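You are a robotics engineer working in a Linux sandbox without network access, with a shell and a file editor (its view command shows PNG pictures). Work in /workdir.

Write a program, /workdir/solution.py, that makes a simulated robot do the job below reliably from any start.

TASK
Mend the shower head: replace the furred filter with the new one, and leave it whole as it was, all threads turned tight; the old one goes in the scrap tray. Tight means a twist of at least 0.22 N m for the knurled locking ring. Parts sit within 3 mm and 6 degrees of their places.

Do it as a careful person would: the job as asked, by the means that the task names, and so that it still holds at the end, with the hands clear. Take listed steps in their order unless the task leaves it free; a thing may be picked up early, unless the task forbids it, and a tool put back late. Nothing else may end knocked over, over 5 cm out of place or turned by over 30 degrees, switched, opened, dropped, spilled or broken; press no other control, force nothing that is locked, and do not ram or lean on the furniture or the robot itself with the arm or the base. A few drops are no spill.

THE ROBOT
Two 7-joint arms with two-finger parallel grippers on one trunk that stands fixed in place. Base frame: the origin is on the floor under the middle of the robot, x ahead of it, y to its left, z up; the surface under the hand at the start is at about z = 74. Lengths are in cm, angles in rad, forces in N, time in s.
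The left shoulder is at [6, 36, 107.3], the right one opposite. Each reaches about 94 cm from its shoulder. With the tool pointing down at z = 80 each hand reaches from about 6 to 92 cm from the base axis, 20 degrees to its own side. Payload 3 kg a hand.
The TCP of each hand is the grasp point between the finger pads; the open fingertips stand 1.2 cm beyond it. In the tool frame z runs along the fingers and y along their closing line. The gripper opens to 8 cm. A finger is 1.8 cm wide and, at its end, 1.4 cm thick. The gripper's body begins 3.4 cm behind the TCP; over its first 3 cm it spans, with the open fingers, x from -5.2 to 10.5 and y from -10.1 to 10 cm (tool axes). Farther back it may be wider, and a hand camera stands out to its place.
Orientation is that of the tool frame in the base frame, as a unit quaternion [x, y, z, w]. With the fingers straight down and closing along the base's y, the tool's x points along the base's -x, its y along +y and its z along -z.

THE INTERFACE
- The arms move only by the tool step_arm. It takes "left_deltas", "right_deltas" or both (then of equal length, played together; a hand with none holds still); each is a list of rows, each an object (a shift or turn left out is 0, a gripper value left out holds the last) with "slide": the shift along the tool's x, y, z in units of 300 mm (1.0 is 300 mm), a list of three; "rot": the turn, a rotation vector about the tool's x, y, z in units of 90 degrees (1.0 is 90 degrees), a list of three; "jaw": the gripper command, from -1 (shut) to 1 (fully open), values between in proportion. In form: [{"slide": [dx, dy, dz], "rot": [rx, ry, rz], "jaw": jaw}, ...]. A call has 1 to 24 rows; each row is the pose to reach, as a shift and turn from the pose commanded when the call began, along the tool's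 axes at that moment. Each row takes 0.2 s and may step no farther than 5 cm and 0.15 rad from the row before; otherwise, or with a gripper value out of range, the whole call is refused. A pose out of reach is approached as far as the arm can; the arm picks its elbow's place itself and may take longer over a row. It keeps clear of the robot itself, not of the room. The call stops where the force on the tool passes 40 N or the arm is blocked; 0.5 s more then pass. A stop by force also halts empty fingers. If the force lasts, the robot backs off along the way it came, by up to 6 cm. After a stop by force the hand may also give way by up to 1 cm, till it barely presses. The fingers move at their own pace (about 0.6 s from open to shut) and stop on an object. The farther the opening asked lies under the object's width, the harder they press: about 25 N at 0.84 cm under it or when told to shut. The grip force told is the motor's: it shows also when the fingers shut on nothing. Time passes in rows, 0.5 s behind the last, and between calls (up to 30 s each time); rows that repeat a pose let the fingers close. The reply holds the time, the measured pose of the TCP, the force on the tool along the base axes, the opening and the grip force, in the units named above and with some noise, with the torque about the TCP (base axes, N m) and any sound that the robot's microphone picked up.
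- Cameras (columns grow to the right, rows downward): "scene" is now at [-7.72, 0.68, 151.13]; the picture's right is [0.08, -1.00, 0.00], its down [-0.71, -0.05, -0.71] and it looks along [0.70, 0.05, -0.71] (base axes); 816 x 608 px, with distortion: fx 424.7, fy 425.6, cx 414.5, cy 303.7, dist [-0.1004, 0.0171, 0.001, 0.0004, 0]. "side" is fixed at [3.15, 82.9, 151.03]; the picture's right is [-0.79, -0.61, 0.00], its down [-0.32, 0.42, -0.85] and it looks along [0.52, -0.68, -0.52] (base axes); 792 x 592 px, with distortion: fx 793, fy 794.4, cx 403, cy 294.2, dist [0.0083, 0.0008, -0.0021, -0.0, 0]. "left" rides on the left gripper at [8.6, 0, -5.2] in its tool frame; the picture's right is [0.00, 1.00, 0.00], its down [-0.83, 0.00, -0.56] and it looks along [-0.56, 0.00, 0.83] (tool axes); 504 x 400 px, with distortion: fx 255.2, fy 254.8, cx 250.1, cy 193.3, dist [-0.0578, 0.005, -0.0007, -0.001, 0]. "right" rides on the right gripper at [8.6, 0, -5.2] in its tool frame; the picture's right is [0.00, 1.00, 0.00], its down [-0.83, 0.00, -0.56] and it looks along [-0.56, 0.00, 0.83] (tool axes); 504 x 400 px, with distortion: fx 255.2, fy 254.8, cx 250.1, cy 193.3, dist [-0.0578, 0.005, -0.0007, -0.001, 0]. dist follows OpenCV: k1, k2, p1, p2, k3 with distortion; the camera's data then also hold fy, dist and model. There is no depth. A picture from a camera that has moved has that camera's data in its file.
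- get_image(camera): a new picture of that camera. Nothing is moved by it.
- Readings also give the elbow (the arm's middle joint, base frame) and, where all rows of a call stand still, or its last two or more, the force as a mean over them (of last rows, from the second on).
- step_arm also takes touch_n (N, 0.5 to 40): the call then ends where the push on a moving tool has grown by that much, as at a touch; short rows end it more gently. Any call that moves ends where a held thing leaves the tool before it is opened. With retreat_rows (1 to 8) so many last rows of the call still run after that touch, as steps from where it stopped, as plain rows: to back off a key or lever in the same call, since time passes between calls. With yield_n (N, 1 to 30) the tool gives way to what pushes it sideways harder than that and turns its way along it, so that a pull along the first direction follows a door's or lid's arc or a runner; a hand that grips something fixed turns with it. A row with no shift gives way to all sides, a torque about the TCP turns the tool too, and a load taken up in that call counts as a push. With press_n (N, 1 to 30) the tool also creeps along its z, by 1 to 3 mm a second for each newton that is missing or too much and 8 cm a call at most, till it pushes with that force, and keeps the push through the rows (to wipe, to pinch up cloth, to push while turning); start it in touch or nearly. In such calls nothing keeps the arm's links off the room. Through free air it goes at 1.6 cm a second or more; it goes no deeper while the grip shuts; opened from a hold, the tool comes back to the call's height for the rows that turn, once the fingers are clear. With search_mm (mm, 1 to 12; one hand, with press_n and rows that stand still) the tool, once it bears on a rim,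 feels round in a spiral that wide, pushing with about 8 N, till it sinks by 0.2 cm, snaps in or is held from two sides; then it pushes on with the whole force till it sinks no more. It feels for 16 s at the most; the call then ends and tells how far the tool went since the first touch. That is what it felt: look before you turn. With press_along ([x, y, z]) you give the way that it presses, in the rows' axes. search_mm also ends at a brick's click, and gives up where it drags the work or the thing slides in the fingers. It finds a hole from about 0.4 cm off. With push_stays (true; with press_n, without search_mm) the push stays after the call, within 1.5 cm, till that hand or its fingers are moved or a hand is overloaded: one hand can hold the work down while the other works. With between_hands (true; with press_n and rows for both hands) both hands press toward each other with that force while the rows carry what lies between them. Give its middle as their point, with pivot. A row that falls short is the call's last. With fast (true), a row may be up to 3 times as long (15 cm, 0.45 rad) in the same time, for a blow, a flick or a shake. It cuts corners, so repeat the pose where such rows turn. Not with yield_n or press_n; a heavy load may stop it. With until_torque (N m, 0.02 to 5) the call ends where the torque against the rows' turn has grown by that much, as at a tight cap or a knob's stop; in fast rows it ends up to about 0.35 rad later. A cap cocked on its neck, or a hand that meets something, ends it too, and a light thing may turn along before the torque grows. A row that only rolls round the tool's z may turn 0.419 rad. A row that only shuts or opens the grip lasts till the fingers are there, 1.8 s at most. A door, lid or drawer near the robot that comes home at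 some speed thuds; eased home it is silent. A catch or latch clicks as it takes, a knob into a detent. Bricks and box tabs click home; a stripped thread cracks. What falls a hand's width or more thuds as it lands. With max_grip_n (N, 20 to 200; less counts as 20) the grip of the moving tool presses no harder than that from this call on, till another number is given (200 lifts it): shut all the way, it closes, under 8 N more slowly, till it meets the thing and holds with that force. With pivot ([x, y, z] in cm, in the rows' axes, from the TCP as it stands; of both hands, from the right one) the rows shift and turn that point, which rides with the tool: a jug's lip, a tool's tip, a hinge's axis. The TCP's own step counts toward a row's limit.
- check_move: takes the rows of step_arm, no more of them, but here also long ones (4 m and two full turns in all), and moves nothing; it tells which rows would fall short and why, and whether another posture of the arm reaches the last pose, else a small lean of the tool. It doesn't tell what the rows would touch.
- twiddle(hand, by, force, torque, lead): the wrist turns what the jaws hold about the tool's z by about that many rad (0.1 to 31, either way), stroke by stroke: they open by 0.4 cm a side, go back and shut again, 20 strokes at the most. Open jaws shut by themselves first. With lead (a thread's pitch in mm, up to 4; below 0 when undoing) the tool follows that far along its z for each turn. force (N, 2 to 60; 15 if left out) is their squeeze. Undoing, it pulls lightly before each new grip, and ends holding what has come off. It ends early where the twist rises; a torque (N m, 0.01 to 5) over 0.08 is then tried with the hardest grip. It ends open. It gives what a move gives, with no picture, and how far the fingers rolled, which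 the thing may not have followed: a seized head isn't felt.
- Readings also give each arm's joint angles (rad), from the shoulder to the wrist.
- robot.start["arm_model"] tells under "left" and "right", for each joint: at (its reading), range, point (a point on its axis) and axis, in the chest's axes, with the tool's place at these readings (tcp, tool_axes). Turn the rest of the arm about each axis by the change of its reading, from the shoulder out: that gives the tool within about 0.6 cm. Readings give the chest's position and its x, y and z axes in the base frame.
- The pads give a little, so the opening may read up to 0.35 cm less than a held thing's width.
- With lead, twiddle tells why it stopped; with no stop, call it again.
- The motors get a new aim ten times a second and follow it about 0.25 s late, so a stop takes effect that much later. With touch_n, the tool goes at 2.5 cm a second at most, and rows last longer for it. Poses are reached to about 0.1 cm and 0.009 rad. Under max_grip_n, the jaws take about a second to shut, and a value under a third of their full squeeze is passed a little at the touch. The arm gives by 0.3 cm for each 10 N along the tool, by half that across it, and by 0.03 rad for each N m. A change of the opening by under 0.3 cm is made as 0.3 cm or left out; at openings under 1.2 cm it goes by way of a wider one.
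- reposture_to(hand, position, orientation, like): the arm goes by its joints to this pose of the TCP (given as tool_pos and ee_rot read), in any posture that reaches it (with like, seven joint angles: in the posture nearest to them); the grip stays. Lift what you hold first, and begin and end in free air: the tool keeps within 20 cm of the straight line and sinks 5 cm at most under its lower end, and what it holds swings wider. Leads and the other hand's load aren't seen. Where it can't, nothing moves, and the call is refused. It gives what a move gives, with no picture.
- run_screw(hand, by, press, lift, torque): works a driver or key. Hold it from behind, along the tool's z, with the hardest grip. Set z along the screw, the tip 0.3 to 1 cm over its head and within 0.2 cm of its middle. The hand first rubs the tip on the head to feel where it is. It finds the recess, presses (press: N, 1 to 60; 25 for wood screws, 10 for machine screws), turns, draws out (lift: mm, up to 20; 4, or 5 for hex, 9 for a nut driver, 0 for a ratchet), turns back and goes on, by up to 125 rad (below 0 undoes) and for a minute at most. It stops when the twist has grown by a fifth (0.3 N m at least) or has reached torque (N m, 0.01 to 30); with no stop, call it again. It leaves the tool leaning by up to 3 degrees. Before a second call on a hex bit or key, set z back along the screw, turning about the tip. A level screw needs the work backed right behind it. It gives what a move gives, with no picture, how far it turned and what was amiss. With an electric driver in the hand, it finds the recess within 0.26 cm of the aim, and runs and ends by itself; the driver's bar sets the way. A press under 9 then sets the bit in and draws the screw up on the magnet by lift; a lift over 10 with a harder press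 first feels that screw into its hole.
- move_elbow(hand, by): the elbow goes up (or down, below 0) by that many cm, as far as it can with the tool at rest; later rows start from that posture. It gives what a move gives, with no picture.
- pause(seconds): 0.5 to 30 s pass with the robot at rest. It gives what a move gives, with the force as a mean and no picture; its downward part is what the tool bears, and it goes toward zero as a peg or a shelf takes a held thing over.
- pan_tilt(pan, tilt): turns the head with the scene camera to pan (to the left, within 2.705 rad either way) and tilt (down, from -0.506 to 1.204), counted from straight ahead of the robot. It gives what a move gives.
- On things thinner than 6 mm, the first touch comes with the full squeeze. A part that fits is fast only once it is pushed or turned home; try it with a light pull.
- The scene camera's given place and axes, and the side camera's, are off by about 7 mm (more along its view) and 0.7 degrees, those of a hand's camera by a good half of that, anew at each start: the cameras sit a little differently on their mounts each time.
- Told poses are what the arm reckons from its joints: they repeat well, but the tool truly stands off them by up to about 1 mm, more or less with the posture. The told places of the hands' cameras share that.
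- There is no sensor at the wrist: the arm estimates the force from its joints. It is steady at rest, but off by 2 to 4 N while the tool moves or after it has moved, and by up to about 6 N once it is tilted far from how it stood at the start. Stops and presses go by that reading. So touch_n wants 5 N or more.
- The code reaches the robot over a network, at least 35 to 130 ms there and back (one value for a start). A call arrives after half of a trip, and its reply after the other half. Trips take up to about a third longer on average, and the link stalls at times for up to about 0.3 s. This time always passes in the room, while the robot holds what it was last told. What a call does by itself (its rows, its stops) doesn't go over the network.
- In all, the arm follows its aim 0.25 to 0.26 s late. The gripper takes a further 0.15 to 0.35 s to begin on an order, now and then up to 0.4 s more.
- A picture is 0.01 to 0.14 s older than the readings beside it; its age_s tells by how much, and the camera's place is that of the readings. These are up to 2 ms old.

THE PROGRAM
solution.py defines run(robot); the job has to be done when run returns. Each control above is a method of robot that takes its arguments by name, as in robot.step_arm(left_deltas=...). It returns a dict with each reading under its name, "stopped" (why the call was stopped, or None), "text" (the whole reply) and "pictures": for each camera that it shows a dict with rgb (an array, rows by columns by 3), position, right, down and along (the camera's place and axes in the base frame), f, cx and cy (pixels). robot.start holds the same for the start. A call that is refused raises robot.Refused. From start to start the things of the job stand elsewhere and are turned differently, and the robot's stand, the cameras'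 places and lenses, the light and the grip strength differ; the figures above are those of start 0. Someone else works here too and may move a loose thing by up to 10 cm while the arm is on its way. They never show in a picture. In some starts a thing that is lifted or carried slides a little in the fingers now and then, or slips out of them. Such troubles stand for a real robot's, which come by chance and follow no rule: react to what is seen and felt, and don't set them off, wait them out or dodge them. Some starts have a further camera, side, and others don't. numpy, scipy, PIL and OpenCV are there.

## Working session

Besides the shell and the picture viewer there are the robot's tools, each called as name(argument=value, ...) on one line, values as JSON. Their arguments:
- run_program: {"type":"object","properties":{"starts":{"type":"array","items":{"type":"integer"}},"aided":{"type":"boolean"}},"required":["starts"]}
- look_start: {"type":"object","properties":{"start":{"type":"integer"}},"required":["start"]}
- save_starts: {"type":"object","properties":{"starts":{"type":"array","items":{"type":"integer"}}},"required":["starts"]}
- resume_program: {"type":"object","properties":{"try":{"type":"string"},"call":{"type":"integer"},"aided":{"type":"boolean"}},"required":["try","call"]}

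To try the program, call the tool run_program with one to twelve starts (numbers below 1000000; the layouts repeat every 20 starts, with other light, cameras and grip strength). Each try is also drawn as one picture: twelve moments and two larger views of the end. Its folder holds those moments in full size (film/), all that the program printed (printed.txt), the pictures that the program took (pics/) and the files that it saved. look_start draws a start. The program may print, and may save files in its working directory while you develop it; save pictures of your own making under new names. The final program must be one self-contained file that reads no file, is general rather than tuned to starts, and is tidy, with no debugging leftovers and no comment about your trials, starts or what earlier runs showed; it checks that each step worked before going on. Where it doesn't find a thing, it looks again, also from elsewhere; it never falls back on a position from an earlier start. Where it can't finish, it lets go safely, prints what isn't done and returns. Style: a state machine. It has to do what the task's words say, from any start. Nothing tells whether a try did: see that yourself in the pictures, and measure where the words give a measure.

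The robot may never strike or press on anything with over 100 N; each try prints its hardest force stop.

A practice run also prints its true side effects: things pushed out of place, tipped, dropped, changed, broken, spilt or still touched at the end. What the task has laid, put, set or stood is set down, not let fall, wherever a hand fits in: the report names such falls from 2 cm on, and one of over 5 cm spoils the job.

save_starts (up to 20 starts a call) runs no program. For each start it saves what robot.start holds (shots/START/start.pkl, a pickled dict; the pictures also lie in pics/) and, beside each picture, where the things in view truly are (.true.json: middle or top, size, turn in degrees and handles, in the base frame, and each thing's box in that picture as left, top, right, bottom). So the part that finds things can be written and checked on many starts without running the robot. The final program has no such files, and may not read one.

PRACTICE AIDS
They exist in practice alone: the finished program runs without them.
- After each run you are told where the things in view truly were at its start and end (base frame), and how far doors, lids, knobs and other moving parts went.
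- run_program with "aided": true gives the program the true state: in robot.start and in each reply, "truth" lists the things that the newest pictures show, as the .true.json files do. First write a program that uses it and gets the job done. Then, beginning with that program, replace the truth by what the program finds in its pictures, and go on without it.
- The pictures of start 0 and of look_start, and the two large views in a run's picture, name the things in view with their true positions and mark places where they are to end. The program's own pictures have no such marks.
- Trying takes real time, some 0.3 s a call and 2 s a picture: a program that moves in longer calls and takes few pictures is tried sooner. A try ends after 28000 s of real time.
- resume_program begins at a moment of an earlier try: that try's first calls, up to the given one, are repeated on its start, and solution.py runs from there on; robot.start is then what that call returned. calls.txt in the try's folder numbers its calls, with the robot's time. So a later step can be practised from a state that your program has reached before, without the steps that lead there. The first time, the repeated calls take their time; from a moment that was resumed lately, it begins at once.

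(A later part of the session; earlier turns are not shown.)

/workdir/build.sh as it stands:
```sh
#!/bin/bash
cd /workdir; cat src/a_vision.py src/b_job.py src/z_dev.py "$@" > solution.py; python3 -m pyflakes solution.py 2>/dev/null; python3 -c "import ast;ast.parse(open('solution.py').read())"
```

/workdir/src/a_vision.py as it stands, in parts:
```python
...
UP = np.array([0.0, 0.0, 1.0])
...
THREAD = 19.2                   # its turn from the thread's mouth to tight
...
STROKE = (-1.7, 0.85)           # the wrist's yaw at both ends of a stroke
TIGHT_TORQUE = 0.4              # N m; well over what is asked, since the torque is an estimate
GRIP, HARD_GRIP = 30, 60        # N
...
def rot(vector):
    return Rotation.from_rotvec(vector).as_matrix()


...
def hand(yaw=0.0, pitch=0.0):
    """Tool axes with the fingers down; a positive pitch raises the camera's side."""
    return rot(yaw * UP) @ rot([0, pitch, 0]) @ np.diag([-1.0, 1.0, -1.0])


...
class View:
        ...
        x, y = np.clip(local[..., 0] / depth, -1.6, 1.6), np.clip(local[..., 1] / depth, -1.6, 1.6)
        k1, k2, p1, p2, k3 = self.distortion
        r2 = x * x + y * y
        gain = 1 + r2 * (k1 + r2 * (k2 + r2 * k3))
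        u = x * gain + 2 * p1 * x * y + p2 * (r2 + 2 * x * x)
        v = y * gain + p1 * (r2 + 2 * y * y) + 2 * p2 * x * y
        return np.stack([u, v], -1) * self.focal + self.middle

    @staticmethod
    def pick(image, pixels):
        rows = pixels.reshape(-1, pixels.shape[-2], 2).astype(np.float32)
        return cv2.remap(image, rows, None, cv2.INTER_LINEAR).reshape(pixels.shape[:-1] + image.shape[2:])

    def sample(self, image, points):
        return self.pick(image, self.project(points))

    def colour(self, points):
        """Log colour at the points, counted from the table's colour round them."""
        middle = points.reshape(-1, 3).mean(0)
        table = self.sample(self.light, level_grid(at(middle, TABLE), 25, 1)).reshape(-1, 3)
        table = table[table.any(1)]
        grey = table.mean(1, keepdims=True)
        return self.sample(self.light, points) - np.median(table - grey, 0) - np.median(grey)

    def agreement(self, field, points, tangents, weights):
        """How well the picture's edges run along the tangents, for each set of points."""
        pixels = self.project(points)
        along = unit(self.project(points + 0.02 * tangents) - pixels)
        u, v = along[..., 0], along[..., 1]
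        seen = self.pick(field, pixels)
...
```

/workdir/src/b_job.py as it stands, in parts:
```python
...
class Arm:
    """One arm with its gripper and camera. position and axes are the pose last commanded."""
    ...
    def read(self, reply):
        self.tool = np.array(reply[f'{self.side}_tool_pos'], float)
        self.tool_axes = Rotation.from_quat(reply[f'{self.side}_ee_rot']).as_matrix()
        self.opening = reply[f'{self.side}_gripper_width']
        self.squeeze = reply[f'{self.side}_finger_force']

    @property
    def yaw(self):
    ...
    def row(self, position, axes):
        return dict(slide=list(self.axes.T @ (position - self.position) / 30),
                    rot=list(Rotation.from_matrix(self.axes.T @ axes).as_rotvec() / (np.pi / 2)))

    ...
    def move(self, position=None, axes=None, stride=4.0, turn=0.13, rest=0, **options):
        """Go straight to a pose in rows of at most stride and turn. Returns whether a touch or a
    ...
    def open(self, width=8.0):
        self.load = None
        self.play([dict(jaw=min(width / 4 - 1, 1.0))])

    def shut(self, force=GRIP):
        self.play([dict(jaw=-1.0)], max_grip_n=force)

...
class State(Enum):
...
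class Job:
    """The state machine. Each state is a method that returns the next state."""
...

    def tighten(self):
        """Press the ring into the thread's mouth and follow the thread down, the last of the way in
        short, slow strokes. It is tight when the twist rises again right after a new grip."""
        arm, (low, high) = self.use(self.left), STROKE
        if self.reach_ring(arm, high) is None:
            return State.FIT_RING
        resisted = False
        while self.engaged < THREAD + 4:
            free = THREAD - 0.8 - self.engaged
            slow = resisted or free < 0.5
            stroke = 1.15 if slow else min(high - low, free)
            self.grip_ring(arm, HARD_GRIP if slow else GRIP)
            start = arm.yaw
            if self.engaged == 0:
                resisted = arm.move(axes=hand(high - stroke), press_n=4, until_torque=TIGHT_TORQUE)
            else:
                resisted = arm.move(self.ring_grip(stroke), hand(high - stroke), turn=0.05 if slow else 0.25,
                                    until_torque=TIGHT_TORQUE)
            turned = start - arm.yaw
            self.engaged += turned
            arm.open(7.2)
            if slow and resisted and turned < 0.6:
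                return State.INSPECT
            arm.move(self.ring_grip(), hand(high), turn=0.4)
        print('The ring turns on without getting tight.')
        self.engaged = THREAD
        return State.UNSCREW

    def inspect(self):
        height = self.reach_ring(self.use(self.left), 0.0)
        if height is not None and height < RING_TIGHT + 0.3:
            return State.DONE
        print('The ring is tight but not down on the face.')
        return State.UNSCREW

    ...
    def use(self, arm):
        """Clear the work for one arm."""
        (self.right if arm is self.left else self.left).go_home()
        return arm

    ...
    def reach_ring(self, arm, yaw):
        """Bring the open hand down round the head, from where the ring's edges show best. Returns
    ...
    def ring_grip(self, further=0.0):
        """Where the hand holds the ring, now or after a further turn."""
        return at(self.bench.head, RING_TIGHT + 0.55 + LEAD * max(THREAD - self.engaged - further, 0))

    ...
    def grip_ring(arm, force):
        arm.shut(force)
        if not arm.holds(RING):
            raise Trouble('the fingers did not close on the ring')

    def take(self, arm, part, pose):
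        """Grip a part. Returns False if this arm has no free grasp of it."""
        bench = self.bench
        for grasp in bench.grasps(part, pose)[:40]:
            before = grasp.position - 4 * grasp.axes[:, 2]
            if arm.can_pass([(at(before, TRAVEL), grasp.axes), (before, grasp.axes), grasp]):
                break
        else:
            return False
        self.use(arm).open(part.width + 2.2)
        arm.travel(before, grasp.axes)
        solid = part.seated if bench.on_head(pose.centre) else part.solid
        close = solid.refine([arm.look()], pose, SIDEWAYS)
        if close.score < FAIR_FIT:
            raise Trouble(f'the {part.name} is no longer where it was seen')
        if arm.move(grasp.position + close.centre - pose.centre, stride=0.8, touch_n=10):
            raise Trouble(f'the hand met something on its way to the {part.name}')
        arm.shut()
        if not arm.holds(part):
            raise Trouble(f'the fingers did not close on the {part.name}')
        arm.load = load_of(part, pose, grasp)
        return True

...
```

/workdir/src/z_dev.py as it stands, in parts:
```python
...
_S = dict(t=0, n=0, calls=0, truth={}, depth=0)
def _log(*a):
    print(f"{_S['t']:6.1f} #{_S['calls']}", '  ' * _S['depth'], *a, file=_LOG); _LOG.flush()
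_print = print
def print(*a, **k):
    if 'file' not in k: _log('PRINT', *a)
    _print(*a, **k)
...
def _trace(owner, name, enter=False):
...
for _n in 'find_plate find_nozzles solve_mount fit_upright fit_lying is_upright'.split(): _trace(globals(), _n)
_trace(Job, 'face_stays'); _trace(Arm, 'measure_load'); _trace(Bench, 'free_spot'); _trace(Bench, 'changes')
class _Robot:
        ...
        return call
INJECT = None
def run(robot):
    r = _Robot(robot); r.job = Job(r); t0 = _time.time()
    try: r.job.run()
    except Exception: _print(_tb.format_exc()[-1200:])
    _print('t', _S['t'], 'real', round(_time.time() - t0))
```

run_program(starts=[0,4,15,23,27,6], aided=true)

```text
start 0: the program ran to its end; ended at 388 s after 260 calls; force stops 0; side effects: none; picture: runs/028_start0/film.png
truly, at the start (base frame, cm): shower head holder middle [71.9, 5.7, 75.8], turned -125.0 degrees; shower head body middle [71.9, 5.7, 79.2], turned -125.0 degrees; new filter middle [71.1, 28.1, 75.8], turned -105.0 degrees; spray face middle [71.9, 5.7, 83.7], turned -125.0 degrees; knurled locking ring middle [71.9, 5.7, 81.9], turned -125.0 degrees; scrap tray top [80.6, -22.8, 74.4], turned -83.0 degrees; spares tray middle [71.1, 28.1, 74.6], turned -105.0 degrees
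truly, at the end (base frame, cm): shower head holder middle [71.9, 5.7, 75.8], turned -125.0 degrees; shower head body middle [71.9, 5.7, 79.2], turned -128.0 degrees; new filter middle [71.9, 5.8, 83.4], turned -111.0 degrees; spray face middle [71.9, 5.8, 83.7], turned -125.0 degrees; knurled locking ring middle [71.9, 5.7, 81.9], turned -85.0 degrees; furred filter middle [80.6, -22.8, 75.8], turned -123.0 degrees; scrap tray top [80.6, -22.8, 74.4], turned -83.0 degrees; spares tray middle [71.1, 28.1, 74.6], turned -105.0 degrees; guest towel middle [74.4, -53.5, 76.4], its own corners [[62.7, -49.6, 74.7], [64.3, -59.9, 74.7], [85.0, -59.9, 76.5], [86.9, -47.6, 78.9]], 26% lying open; laundry tub middle [74.5, -53.7, 77.2], turned -90.0 degrees
While trying to fit the new filter: the new filter is no longer where it was seen.
The shower head is mended.
t 387.9 real 436

start 4: the program ran to its end; ended at 400 s after 247 calls; force stops 0; side effects: none; picture: runs/028_start4/film.png
truly, at the start (base frame, cm): shower head holder middle [67.8, 0.5, 75.8], turned -115.0 degrees; shower head body middle [67.8, 0.5, 79.2], turned -115.0 degrees; new filter middle [60.0, 22.2, 75.8], turned -72.0 degrees; spray face middle [67.8, 0.5, 83.7], turned -115.0 degrees; knurled locking ring middle [67.8, 0.5, 81.9], turned -115.0 degrees; scrap tray top [65.0, -31.3, 74.4], turned -71.0 degrees; spares tray middle [60.0, 22.2, 74.6], turned -72.0 degrees; scrap tray middle [65.0, -31.3, 75.2], turned -71.0 degrees
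truly, at the end (base frame, cm): shower head holder middle [67.8, 0.5, 75.8], turned -115.0 degrees; shower head body middle [67.8, 0.5, 79.2], turned -118.0 degrees; new filter middle [67.8, 0.4, 83.4], turned -67.0 degrees; spray face middle [67.8, 0.4, 83.7], turned -117.0 degrees; knurled locking ring middle [67.8, 0.5, 81.9], turned -86.0 degrees; furred filter middle [65.0, -31.3, 75.8], turned -105.0 degrees; scrap tray top [65.0, -31.3, 74.4], turned -71.0 degrees; scrap tray middle [65.0, -31.3, 75.2], turned -71.0 degrees; guest towel middle [64.4, -58.5, 76.4], its own corners [[52.7, -54.5, 74.7], [54.3, -64.9, 74.7], [75.0, -64.9, 76.5], [76.9, -52.6, 78.9]], 26% lying open; laundry tub middle [64.5, -58.7, 77.2], turned -90.0 degrees; spares tray middle [60.0, 22.2, 74.6], turned -72.0 degrees
The shower head is mended.
t 399.9 real 461

start 15: the program ran to its end; ended at 429 s after 266 calls; force stops 0; side effects: none; picture: runs/028_start15/film.png
truly, at the start (base frame, cm): shower head holder middle [54.6, -4.7, 75.8], turned -126.0 degrees; shower head body middle [54.6, -4.7, 79.2], turned -126.0 degrees; new filter middle [63.2, 16.2, 75.8], turned -87.0 degrees; spray face middle [54.6, -4.7, 83.7], turned -126.0 degrees; knurled locking ring middle [54.6, -4.7, 81.9], turned -126.0 degrees; scrap tray top [57.4, -32.8, 74.4], turned -57.0 degrees; scrap tray middle [57.4, -32.8, 75.2], turned -57.0 degrees; spares tray middle [63.2, 16.2, 74.6], turned -87.0 degrees; shower head leaflet middle [88.7, -20.5, 87.3], turned -85.0 degrees
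truly, at the end (base frame, cm): shower head holder middle [54.6, -4.7, 75.8], turned -125.0 degrees; shower head body middle [54.6, -4.7, 79.2], turned -127.0 degrees; new filter middle [54.5, -4.8, 83.4], turned -92.0 degrees; spray face middle [54.5, -4.7, 83.7], turned -124.0 degrees; knurled locking ring middle [54.6, -4.7, 81.9], turned -83.0 degrees; furred filter middle [57.1, -32.9, 75.8], turned -121.0 degrees; scrap tray top [57.4, -32.8, 74.4], turned -57.0 degrees; scrap tray middle [57.4, -32.8, 75.2], turned -57.0 degrees; guest towel middle [64.4, -63.5, 76.4], its own corners [[52.7, -59.5, 74.7], [54.3, -69.9, 74.7], [75.0, -69.9, 76.5], [76.9, -57.6, 78.9]], 26% lying open; laundry tub middle [64.5, -63.7, 77.2], turned -90.0 degrees; spares tray middle [63.2, 16.2, 74.6], turned -87.0 degrees
While trying to set the locking ring aside: the locking ring left the fingers.
The shower head is mended.
t 429.1 real 518

start 23: the program ran to its end; ended at 375 s after 249 calls; force stops 0; side effects: none; picture: runs/028_start23/film.png
truly, at the start (base frame, cm): shower head holder middle [63.7, -4.2, 75.8], turned -97.0 degrees; shower head body middle [63.7, -4.2, 79.2], turned -97.0 degrees; new filter middle [62.6, 16.6, 75.8], turned -74.0 degrees; spray face middle [63.7, -4.2, 83.7], turned -97.0 degrees; knurled locking ring middle [63.7, -4.2, 81.9], turned -97.0 degrees; scrap tray top [68.0, -33.5, 74.4], turned -73.0 degrees; spares tray middle [62.6, 16.6, 74.6], turned -74.0 degrees; scrap tray middle [68.0, -33.5, 75.2], turned -73.0 degrees; shower head leaflet middle [90.8, -0.9, 87.3], turned -83.0 degrees
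truly, at the end (base frame, cm): shower head holder middle [63.7, -4.2, 75.8], turned -97.0 degrees; shower head body middle [63.7, -4.2, 79.2], turned -99.0 degrees; new filter middle [63.7, -4.2, 83.4], turned -88.0 degrees; spray face middle [63.6, -4.2, 83.7], turned -93.0 degrees; knurled locking ring middle [63.7, -4.2, 81.9], turned -68.0 degrees; furred filter middle [68.2, -33.5, 75.8], turned -90.0 degrees; scrap tray top [68.0, -33.5, 74.4], turned -73.0 degrees; scrap tray middle [68.0, -33.5, 75.2], turned -73.0 degrees; guest towel middle [69.4, -58.5, 76.4], its own corners [[57.7, -54.5, 74.7], [59.3, -64.9, 74.7], [80.0, -64.9, 76.5], [81.9, -52.6, 78.9]], 26% lying open; laundry tub middle [69.5, -58.7, 77.2], turned -90.0 degrees; spares tray middle [62.6, 16.6, 74.6], turned -74.0 degrees
The shower head is mended.
t 375.0 real 423

start 27: the program ran to its end; ended at 377 s after 249 calls; force stops 0; side effects: none; picture: runs/028_start27/film.png
truly, at the start (base frame, cm): shower head holder middle [66.2, 0.1, 75.8], turned -82.0 degrees; shower head body middle [66.2, 0.1, 79.2], turned -82.0 degrees; new filter middle [72.9, 17.5, 75.8], turned -89.0 degrees; spray face middle [66.2, 0.1, 83.7], turned -82.0 degrees; knurled locking ring middle [66.2, 0.1, 81.9], turned -82.0 degrees; scrap tray top [71.5, -32.9, 74.4], turned -116.0 degrees; scrap tray middle [71.5, -32.9, 75.2], turned -116.0 degrees; spares tray middle [72.9, 17.5, 74.6], turned -89.0 degrees; guest towel middle [74.4, -58.5, 76.4], its own corners [[62.7, -54.6, 74.7], [64.3, -64.9, 74.7], [85.0, -64.9, 76.5], [86.9, -52.6, 78.9]], 26% lying open; laundry tub middle [74.5, -58.7, 77.2], turned -90.0 degrees
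truly, at the end (base frame, cm): shower head holder middle [66.2, 0.1, 75.8], turned -82.0 degrees; shower head body middle [66.2, 0.1, 79.2], turned -83.0 degrees; new filter middle [66.2, 0.1, 83.4], turned -100.0 degrees; spray face middle [66.1, 0.2, 83.7], turned -77.0 degrees; knurled locking ring middle [66.2, 0.1, 81.9], turned -56.0 degrees; furred filter middle [71.5, -33.1, 75.8], turned -79.0 degrees; scrap tray top [71.5, -32.9, 74.4], turned -116.0 degrees; scrap tray middle [71.5, -32.9, 75.2], turned -116.0 degrees
The shower head is mended.
t 376.8 real 450

start 6: the program ran to its end; ended at 387 s after 249 calls; force stops 0; side effects: none; picture: runs/028_start6/film.png
truly, at the start (base frame, cm): shower head holder middle [57.4, -3.8, 75.8], turned -123.0 degrees; shower head body middle [57.4, -3.8, 79.2], turned -123.0 degrees; new filter middle [60.6, 24.4, 75.8], turned -67.0 degrees; spray face middle [57.4, -3.8, 83.7], turned -123.0 degrees; knurled locking ring middle [57.4, -3.8, 81.9], turned -123.0 degrees; scrap tray top [62.0, -24.6, 74.4], turned -78.0 degrees; spares tray middle [60.6, 24.4, 74.6], turned -67.0 degrees; scrap tray middle [62.0, -24.6, 75.2], turned -78.0 degrees
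truly, at the end (base frame, cm): shower head holder middle [57.4, -3.8, 75.8], turned -123.0 degrees; shower head body middle [57.4, -3.8, 79.2], turned -125.0 degrees; new filter middle [57.4, -3.8, 83.4], turned -70.0 degrees; spray face middle [57.4, -3.8, 83.7], turned -124.0 degrees; knurled locking ring middle [57.4, -3.8, 81.9], turned -93.0 degrees; furred filter middle [61.8, -24.6, 75.8], turned -122.0 degrees; scrap tray top [62.0, -24.6, 74.4], turned -78.0 degrees; guest towel middle [64.4, -53.5, 76.4], its own corners [[52.7, -49.5, 74.7], [54.3, -59.9, 74.7], [75.0, -59.9, 76.5], [76.9, -47.6, 78.9]], 26% lying open; laundry tub middle [64.5, -53.7, 77.2], turned -90.0 degrees; spares tray middle [60.6, 24.4, 74.6], turned -67.0 degrees; scrap tray middle [62.0, -24.6, 75.2], turned -78.0 degrees
The shower head is mended.
t 386.6 real 436
```

```bash
cd /workdir; for s in 0 4 15 23 27 6; do echo start $s; sed -n '/> tighten/,$p' runs/028_start$s/log.txt | grep -v pic | tail -14 | head -7| cut -c1-190; done; tail -12 runs/028_start0/calls.txt; grep -n -A22 "left the tool" runs/028_start15/log.txt | cut -c1-250 | head -40
```

```text
start 0
 364.6 #246    . left {'max_grip_n': 60} [71.83, 5.7, 82.24] F [-0.1, -2.3, -1.6] M [0.24, -0.04, 0.04] w 5.7 25.1 
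 368.1 #247    . left {'until_torque': 0.4} [71.8, 5.75, 82.23] F [-0.3, -1.4, -0.9] M [0.19, -0.12, 0.03] w 5.7 24.9 stopped in row 14 (left hand): the torque grew by the amount asked; the 
 371.9 #250    . left {'max_grip_n': 60} [71.84, 5.64, 82.47] F [-0.9, -1.0, -2.0] M [0.03, -0.03, 0.02] w 5.62 25.1 
 373.0 #251    . left {'until_torque': 0.4} [71.84, 5.64, 82.47] F [-0.6, -1.6, -2.0] M [0.15, -0.15, 0.01] w 5.62 25.4 stopped in row 3 (left hand): the torque grew by the amount asked; the
 374.2 #252  < tighten -> State.INSPECT
 374.2 #252  > inspect 
 374.2 #252    > reach_ring  left 0.00
start 4
 373.8 #233    . left {'max_grip_n': 60} [67.95, 0.63, 82.52] F [1.4, 0.7, 0.3] M [-0.13, 0.18, 0.09] w 5.67 40.4 
 379.3 #234    . left {'until_torque': 0.4} [67.96, 0.55, 82.5] F [1.4, -1.3, -0.5] M [-0.44, 0.19, 0.39] w 5.67 40.6 
 383.4 #237    . left {'max_grip_n': 60} [67.99, 0.65, 82.49] F [1.6, 1.5, -0.6] M [-0.3, 0.33, 0.11] w 5.6 41.0 
 384.5 #238    . left {'until_torque': 0.4} [67.99, 0.63, 82.49] F [0.5, 1.0, -0.4] M [-0.23, 0.24, -0.01] w 5.6 40.9 stopped in row 3 (left hand): the torque grew by the amount asked; the c
 385.5 #239  < tighten -> State.INSPECT
 385.5 #239  > inspect 
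 385.5 #239    > reach_ring  left 0.00
start 15
 404.8 #252    . left {'max_grip_n': 30} [54.35, -4.79, 82.25] F [1.1, -3.6, -0.1] M [-0.02, -0.03, 0.01] w 5.7 21.9 
 406.1 #253    . left {'until_torque': 0.4} [54.39, -4.7, 82.22] F [-0.6, -1.5, 0.2] M [0.23, -0.15, 0.05] w 5.7 22.0 
 410.1 #256    . left {'max_grip_n': 60} [54.36, -4.76, 82.28] F [-0.3, -0.4, 2.6] M [0.04, 0.13, -0.15] w 5.7 21.4 
 414.9 #257    . left {'until_torque': 0.4} [54.38, -4.67, 82.26] F [0.1, -0.4, 1.6] M [0.24, -0.09, 0.11] w 5.7 22.3 stopped in row 13 (left hand): the torque grew by the amount asked; the 
 415.9 #258  < tighten -> State.INSPECT
 415.9 #258  > inspect 
 415.9 #258    > reach_ring  left 0.00
start 23
 350.4 #235    . left {'max_grip_n': 60} [63.35, -4.38, 82.31] F [-0.2, 1.5, 0.8] M [-0.09, 0.07, -0.04] w 5.66 44.7 
 355.2 #236    . left {'until_torque': 0.4} [63.26, -4.28, 82.27] F [-0.5, 1.2, -0.1] M [0.02, -0.05, 0.07] w 5.62 43.9 stopped in row 14 (left hand): the torque grew by the amount asked; th
 358.9 #239    . left {'max_grip_n': 60} [63.51, -4.3, 82.54] F [0.9, 0.1, 3.0] M [-0.08, 0.07, 0.09] w 5.66 44.8 
 360.3 #240    . left {'until_torque': 0.4} [63.6, -4.28, 82.53] F [1.9, -1.1, 1.9] M [0.11, 0.0, 0.14] w 5.62 43.3 stopped in row 4 (left hand): the torque grew by the amount asked; the com
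 361.5 #241  < tighten -> State.INSPECT
 361.5 #241  > inspect 
 361.5 #241    > reach_ring  left 0.00
start 27
 353.4 #235    . left {'max_grip_n': 60} [66.17, 0.46, 82.34] F [-0.6, -1.1, 1.3] M [-0.15, -0.14, -0.26] w 5.69 43.5 
 357.3 #236    . left {'until_torque': 0.4} [66.23, 0.4, 82.33] F [-0.8, -0.4, -0.1] M [0.02, -0.15, 0.03] w 5.69 42.3 stopped in row 14 (left hand): the torque grew by the amount asked; the
 361.1 #239    . left {'max_grip_n': 60} [66.17, 0.37, 82.52] F [-0.2, 2.5, 1.7] M [-0.12, -0.05, -0.09] w 5.66 43.5 
 362.3 #240    . left {'until_torque': 0.4} [66.19, 0.33, 82.5] F [0.1, 1.9, 0.8] M [-0.22, -0.12, -0.12] w 5.66 42.6 stopped in row 4 (left hand): the torque grew by the amount asked; the c
 363.3 #241  < tighten -> State.INSPECT
 363.3 #241  > inspect 
 363.3 #241    > reach_ring  left 0.00
start 6
 360.4 #235    . left {'max_grip_n': 60} [57.34, -3.8, 82.23] F [0.1, 0.6, -0.3] M [-0.25, 0.02, 0.07] w 5.61 38.0 
 365.2 #236    . left {'until_torque': 0.4} [57.37, -3.82, 82.22] F [0.1, 0.6, -0.3] M [-0.4, -0.06, 0.15] w 5.61 38.0 stopped in row 14 (left hand): the torque grew by the amount asked; the
 369.2 #239    . left {'max_grip_n': 60} [57.33, -3.85, 82.47] F [0.6, 0.1, -1.2] M [-0.24, 0.17, 0.04] w 5.64 38.3 
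 370.7 #240    . left {'until_torque': 0.4} [57.33, -3.87, 82.46] F [0.8, 1.9, 0.2] M [-0.27, 0.03, 0.1] w 5.58 35.5 stopped in row 5 (left hand): the torque grew by the amount asked; the co
 371.7 #241  < tighten -> State.INSPECT
 371.7 #241  > inspect 
 371.7 #241    > reach_ring  left 0.00
249 370.2 s step_arm
250 371.9 s step_arm
251 373.0 s step_arm
252 374.2 s step_arm
253 375.2 s step_arm
254 376.4 s step_arm
255 378.3 s step_arm
256 378.4 s get_image
257 382.2 s step_arm
258 382.3 s get_image
259 384.7 s step_arm
260 387.9 s step_arm
54: 116.5 #66      . left {} [54.56, -4.57, 90.0] F [-0.4, -1.2, 0.0] M [0.1, 0.14, 0.06] w 0.52 0.0 stopped in row 4 (left hand): the held thing left the tool; the commanded pose is now the measured one
55- 116.5 #66      ! put_down the locking ring left the fingers
56- 116.5 #66    ! remove_ring the locking ring left the fingers
57- 116.5 #66  PRINT While trying to set the locking ring aside: the locking ring left the fingers.
58- 116.5 #66  > let_go 
59- 119.0 #68  < let_go -> None
60- 119.0 #68  > remove_ring 
61- 119.0 #68    > locate  locking ring
62- 119.0 #68      > find_standing  locking ring [54.56 -4.57 89.4 ]
63- 119.8 #69        > reach_ring  left 0.00
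64- 120.6 #70          > find_head  left spray face 0.00
65- 122.7 #72            pic 15 left body [54.6, -4.8, 79.2] t0 | new [63.2, 16.2, 75.8] t0 | face [54.7, -4.8, 83.7] t0 | ring [54.6, -4.8, 82.5] t0
66- 122.7 #72            = find_nozzles view [54.55 -4.58 85.4 ] 1.50 -> Nozzles(0.58 [54.55 -4.62 85.4 ])
67- 122.7 #72          < find_head -> view
68- 126.4 #73          . left {'touch_n': 10} [54.56, -4.55, 83.07] F [-1.5, -1.0, 0.4] M [0.03, -0.08, -0.14] w 7.99 0.2 
69- 126.4 #74          pic 16 left body [54.6, -4.8, 79.2] t0 | new [63.2, 16.2, 75.8] t0 | face [54.7, -4.8, 83.7] t0 | ring [54.6, -4.8, 82.5] t0
70- 126.4 #74        < reach_ring -> 82.43
71- 126.4 #74      < find_standing -> Pose([54.55 -4.62 82.43] lean 0 head 0 s 1.00)
72- 126.4 #74    < locate -> Pose([54.55 -4.62 82.43] lean 0 head 0 s 1.00)
73- 126.4 #74  < remove_ring -> State.UNSCREW
74- 126.4 #74  > unscrew 
75- 126.4 #74    > reach_ring  left -1.70
76- 127.9 #75      > find_head  left spray face -1.70
```

```bash
cd /workdir && cat > dev/y1.py <<'EOF'
def run(robot):
    arm = Arm(robot, 'left')
    arm.open(7.2); m0 = robot.pause(seconds=0.5)['left_moment'][2]
    arm.shut(60)
    p = arm.position.copy(); y = arm.yaw; out = [robot.pause(seconds=0.5)['left_moment'][2]]
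    for k in range(45):
        y += 0.008 if k < 35 else 0.05
        r = robot.step_arm(left_deltas=[arm.row(p, hand(y))] * 3); arm.read(r)
        arm.position, arm.axes = p, hand(y)
        out.append(r['left_moment'][2])
    _print(m0, out)
EOF
./build.sh dev/y1.py; grep -n "max_grip_n': 60" runs/028_start0/log.txt | head -1 | cut -c1-100
```

```text
40:  51.2 #34    . left {'max_grip_n': 60} [71.9, 5.74, 82.44] F [-0.2, -0.8, -0.6] M [0.12, -0.09, 
```

resume_program(try="028_start0", call=251)

```text
start 0: the program ran to its end; ended at 432 s after 49 calls; force stops 0; side effects: shower ring is still touched; picture: runs/029_start0/film.png
truly, at the start (base frame, cm): shower head holder middle [71.9, 5.7, 75.8], turned -125.0 degrees; shower head body middle [71.9, 5.7, 79.2], turned -125.0 degrees; new filter middle [71.1, 28.1, 75.8], turned -105.0 degrees; spray face middle [71.9, 5.7, 83.7], turned -125.0 degrees; knurled locking ring middle [71.9, 5.7, 81.9], turned -125.0 degrees; scrap tray top [80.6, -22.8, 74.4], turned -83.0 degrees; spares tray middle [71.1, 28.1, 74.6], turned -105.0 degrees
truly, at the end (base frame, cm): shower head holder middle [71.9, 5.7, 75.8], turned -125.0 degrees; shower head body middle [71.9, 5.7, 79.2], turned -121.0 degrees; new filter middle [71.9, 5.8, 83.4], turned -105.0 degrees; spray face middle [71.9, 5.8, 83.7], turned -118.0 degrees; knurled locking ring middle [71.9, 5.7, 81.9], turned -42.0 degrees; furred filter middle [80.6, -22.8, 75.8], turned -123.0 degrees; scrap tray top [80.6, -22.8, 74.4], turned -83.0 degrees; shower head leaflet middle [92.5, 9.7, 87.3], turned -89.0 degrees; spares tray middle [71.1, 28.1, 74.6], turned -105.0 degrees; scrap tray middle [80.6, -22.8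, 75.2], turned -83.0 degrees; guest towel middle [74.4, -53.5, 76.4], its own corners [[62.7, -49.6, 74.7], [64.3, -59.9, 74.7], [85.0, -59.9, 76.5], [86.9, -47.6, 78.9]], 26% lying open; laundry tub middle [74.5, -53.7, 77.2], turned -90.0 degrees
0.02 [-0.01, -0.01, -0.06, 0.01, 0.04, 0.0, 0.01, 0.09, -0.05, -0.02, -0.01, -0.01, -0.06, 0.0, -0.02, -0.03, -0.08, 0.0, 0.01, -0.1, -0.28, -0.35, -0.43, -0.51, -0.49, -0.48, -0.37, -0.29, -0.27, -0.22, -0.15, -0.09, -0.08, -0.05, -0.06, -0.03, 0.03, 0.0, 0.05, -0.05, -0.06, 0.02, 0.03, -0.03, 0.06, 0.04]
```

resume_program(try="028_start15", call=257)

```text
start 15: the program ran to its end; ended at 475 s after 49 calls; force stops 0; side effects: shower ring is still touched; picture: runs/030_start15/film.png
truly, at the start (base frame, cm): shower head holder middle [54.6, -4.7, 75.8], turned -126.0 degrees; shower head body middle [54.6, -4.7, 79.2], turned -126.0 degrees; new filter middle [63.2, 16.2, 75.8], turned -87.0 degrees; spray face middle [54.6, -4.7, 83.7], turned -126.0 degrees; knurled locking ring middle [54.6, -4.7, 81.9], turned -126.0 degrees; scrap tray top [57.4, -32.8, 74.4], turned -57.0 degrees; scrap tray middle [57.4, -32.8, 75.2], turned -57.0 degrees; spares tray middle [63.2, 16.2, 74.6], turned -87.0 degrees; shower head leaflet middle [88.7, -20.5, 87.3], turned -85.0 degrees
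truly, at the end (base frame, cm): shower head holder middle [54.6, -4.7, 75.8], turned -125.0 degrees; shower head body middle [54.5, -4.7, 79.2], turned -123.0 degrees; new filter middle [54.5, -4.5, 83.4], turned -92.0 degrees; spray face middle [54.4, -4.5, 83.7], turned -120.0 degrees; knurled locking ring middle [54.5, -4.6, 82.0], turned -38.0 degrees; furred filter middle [57.1, -32.9, 75.8], turned -121.0 degrees; scrap tray top [57.4, -32.8, 74.4], turned -57.0 degrees; spares tray middle [63.2, 16.2, 74.6], turned -87.0 degrees; scrap tray middle [57.4, -32.8, 75.2], turned -57.0 degrees; shower head leaflet middle [88.7, -20.5, 87.3], turned -85.0 degrees; guest towel middle [64.4, -63.5, 76.4], its own corners [[52.7, -59.5, 74.7], [54.3, -69.9, 74.7], [75.0, -69.9, 76.5], [76.9, -57.6, 78.9]], 26% lying open; laundry tub middle [64.5, -63.7, 77.2], turned -90.0 degrees
0.07 [0.07, 0.0, -0.05, -0.08, -0.06, -0.02, -0.02, -0.05, -0.02, -0.03, -0.09, -0.11, -0.13, -0.03, -0.08, -0.07, -0.1, -0.08, -0.04, -0.04, 0.01, 0.06, 0.07, 0.04, 0.06, 0.09, 0.11, 0.11, 0.08, 0.06, 0.05, 0.05, 0.04, 0.01, 0.03, 0.04, -0.04, -0.02, 0.01, -0.02, 0.01, 0.03, -0.05, -0.05, -0.14, -0.14]
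```

```bash
cd /workdir && python3 - <<'EOF'
a=open('src/a_vision.py').read(); b=open('src/b_job.py').read()
def sub(s,old,new):
    assert s.count(old)==1,(s.count(old),old)
    return s.replace(old,new)
a=sub(a,"TIGHT_TORQUE = 0.4              # N m; well over what is asked, since the torque is an estimate",
"""AIM_TWIST = 0.42                # N m; both well over what is asked, since the twist is an estimate
TIGHT_TWIST = 0.35""")
b=sub(b,"""        self.squeeze = reply[f'{self.side}_finger_force']
""","""        self.squeeze = reply[f'{self.side}_finger_force']
        self.twist = reply[f'{self.side}_moment'][2]
""")
i=b.index("    def tighten("); j=b.index("    def inspect(")
b=b[:i]+'''    def tighten(self):
        """Press the ring into the thread's mouth and follow the thread down, the last of the way in
        short, slow strokes, until it bears the twist."""
        arm, (low, high) = self.use(self.left), STROKE
        if self.reach_ring(arm, high) is None:
            return State.FIT_RING
        for _ in range(20):
            free = THREAD - 0.8 - self.engaged
            slow = free < 0.5
            stroke = 1.15 if slow else min(high - low, free)
            self.grip_ring(arm, HARD_GRIP if slow else GRIP)
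            start = arm.yaw
            if self.engaged == 0:
                resisted = arm.move(axes=hand(high - stroke), press_n=4, until_torque=AIM_TWIST)
            else:
                resisted = arm.move(self.ring_grip(stroke), hand(high - stroke), turn=0.05 if slow else 0.25,
                                    until_torque=AIM_TWIST)
            self.engaged += start - arm.yaw
            if resisted and self.nip(arm) > TIGHT_TWIST:
                return State.INSPECT
            arm.open(7.2)
            if self.engaged > THREAD + 4:
                break
            arm.move(self.ring_grip(), hand(high), turn=0.4)
        print('The ring turns on without getting tight.')
        self.engaged = THREAD
        return State.UNSCREW

'''+b[j:]
b=sub(b,"""    def take(self, arm, part, pose):""",'''    @staticmethod
    def nip(arm):
        """Turn the gripped ring on in small steps, since the twist reads well only at rest, and
        let go. Returns the twist that it bore."""
        slack = arm.twist
        for _ in range(12):
            arm.move(axes=rot(-0.025 * UP) @ arm.axes, rest=2)
            if arm.twist - slack > AIM_TWIST:
                break
        loaded = arm.twist
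        arm.open(7.2)
        return loaded - arm.twist

    def take(self, arm, part, pose):''')
open('src/a_vision.py','w').write(a); open('src/b_job.py','w').write(b)
z=open('src/z_dev.py').read()
z=z.replace("_trace(Job, 'face_stays');","_nip = Job.nip\ndef _nip2(arm):\n    y = arm.yaw; t = _nip(arm); _log('NIP', round(t, 2), 'turn', round(y - arm.yaw, 2)); _print('nip', round(t, 2), round(y - arm.yaw, 2)); return t\nJob.nip = staticmethod(_nip2)\n_trace(Job, 'face_stays');")
z=z.replace("    except Exception: _print(_tb","""    except Exception: _print(_tb""").replace("    _print('t', _S['t']","    if AFTER: AFTER(r.job, robot)\n    _print('t', _S['t']").replace("INJECT = None","INJECT = AFTER = None")
open('src/z_dev.py','w').write(z)
EOF
cat > dev/undo.py <<'EOF'
def AFTER(job, robot):
    arm = job.left
    if job.reach_ring(arm, 0.0) is None: return
    arm.shut(60)
    p = arm.position.copy(); y = arm.yaw; out = [robot.pause(seconds=0.5)['left_moment'][2]]
    for k in range(36):
        y += 0.012
        r = robot.step_arm(left_deltas=[arm.row(p, hand(y))] * 2); arm.read(r)
        arm.position, arm.axes = p, hand(y)
        out.append(r['left_moment'][2])
    _log('UNDO', out); _print('undo peak', round(np.median(out) - min(out), 2))
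EOF
./build.sh dev/undo.py
```

```text
(no output)
```

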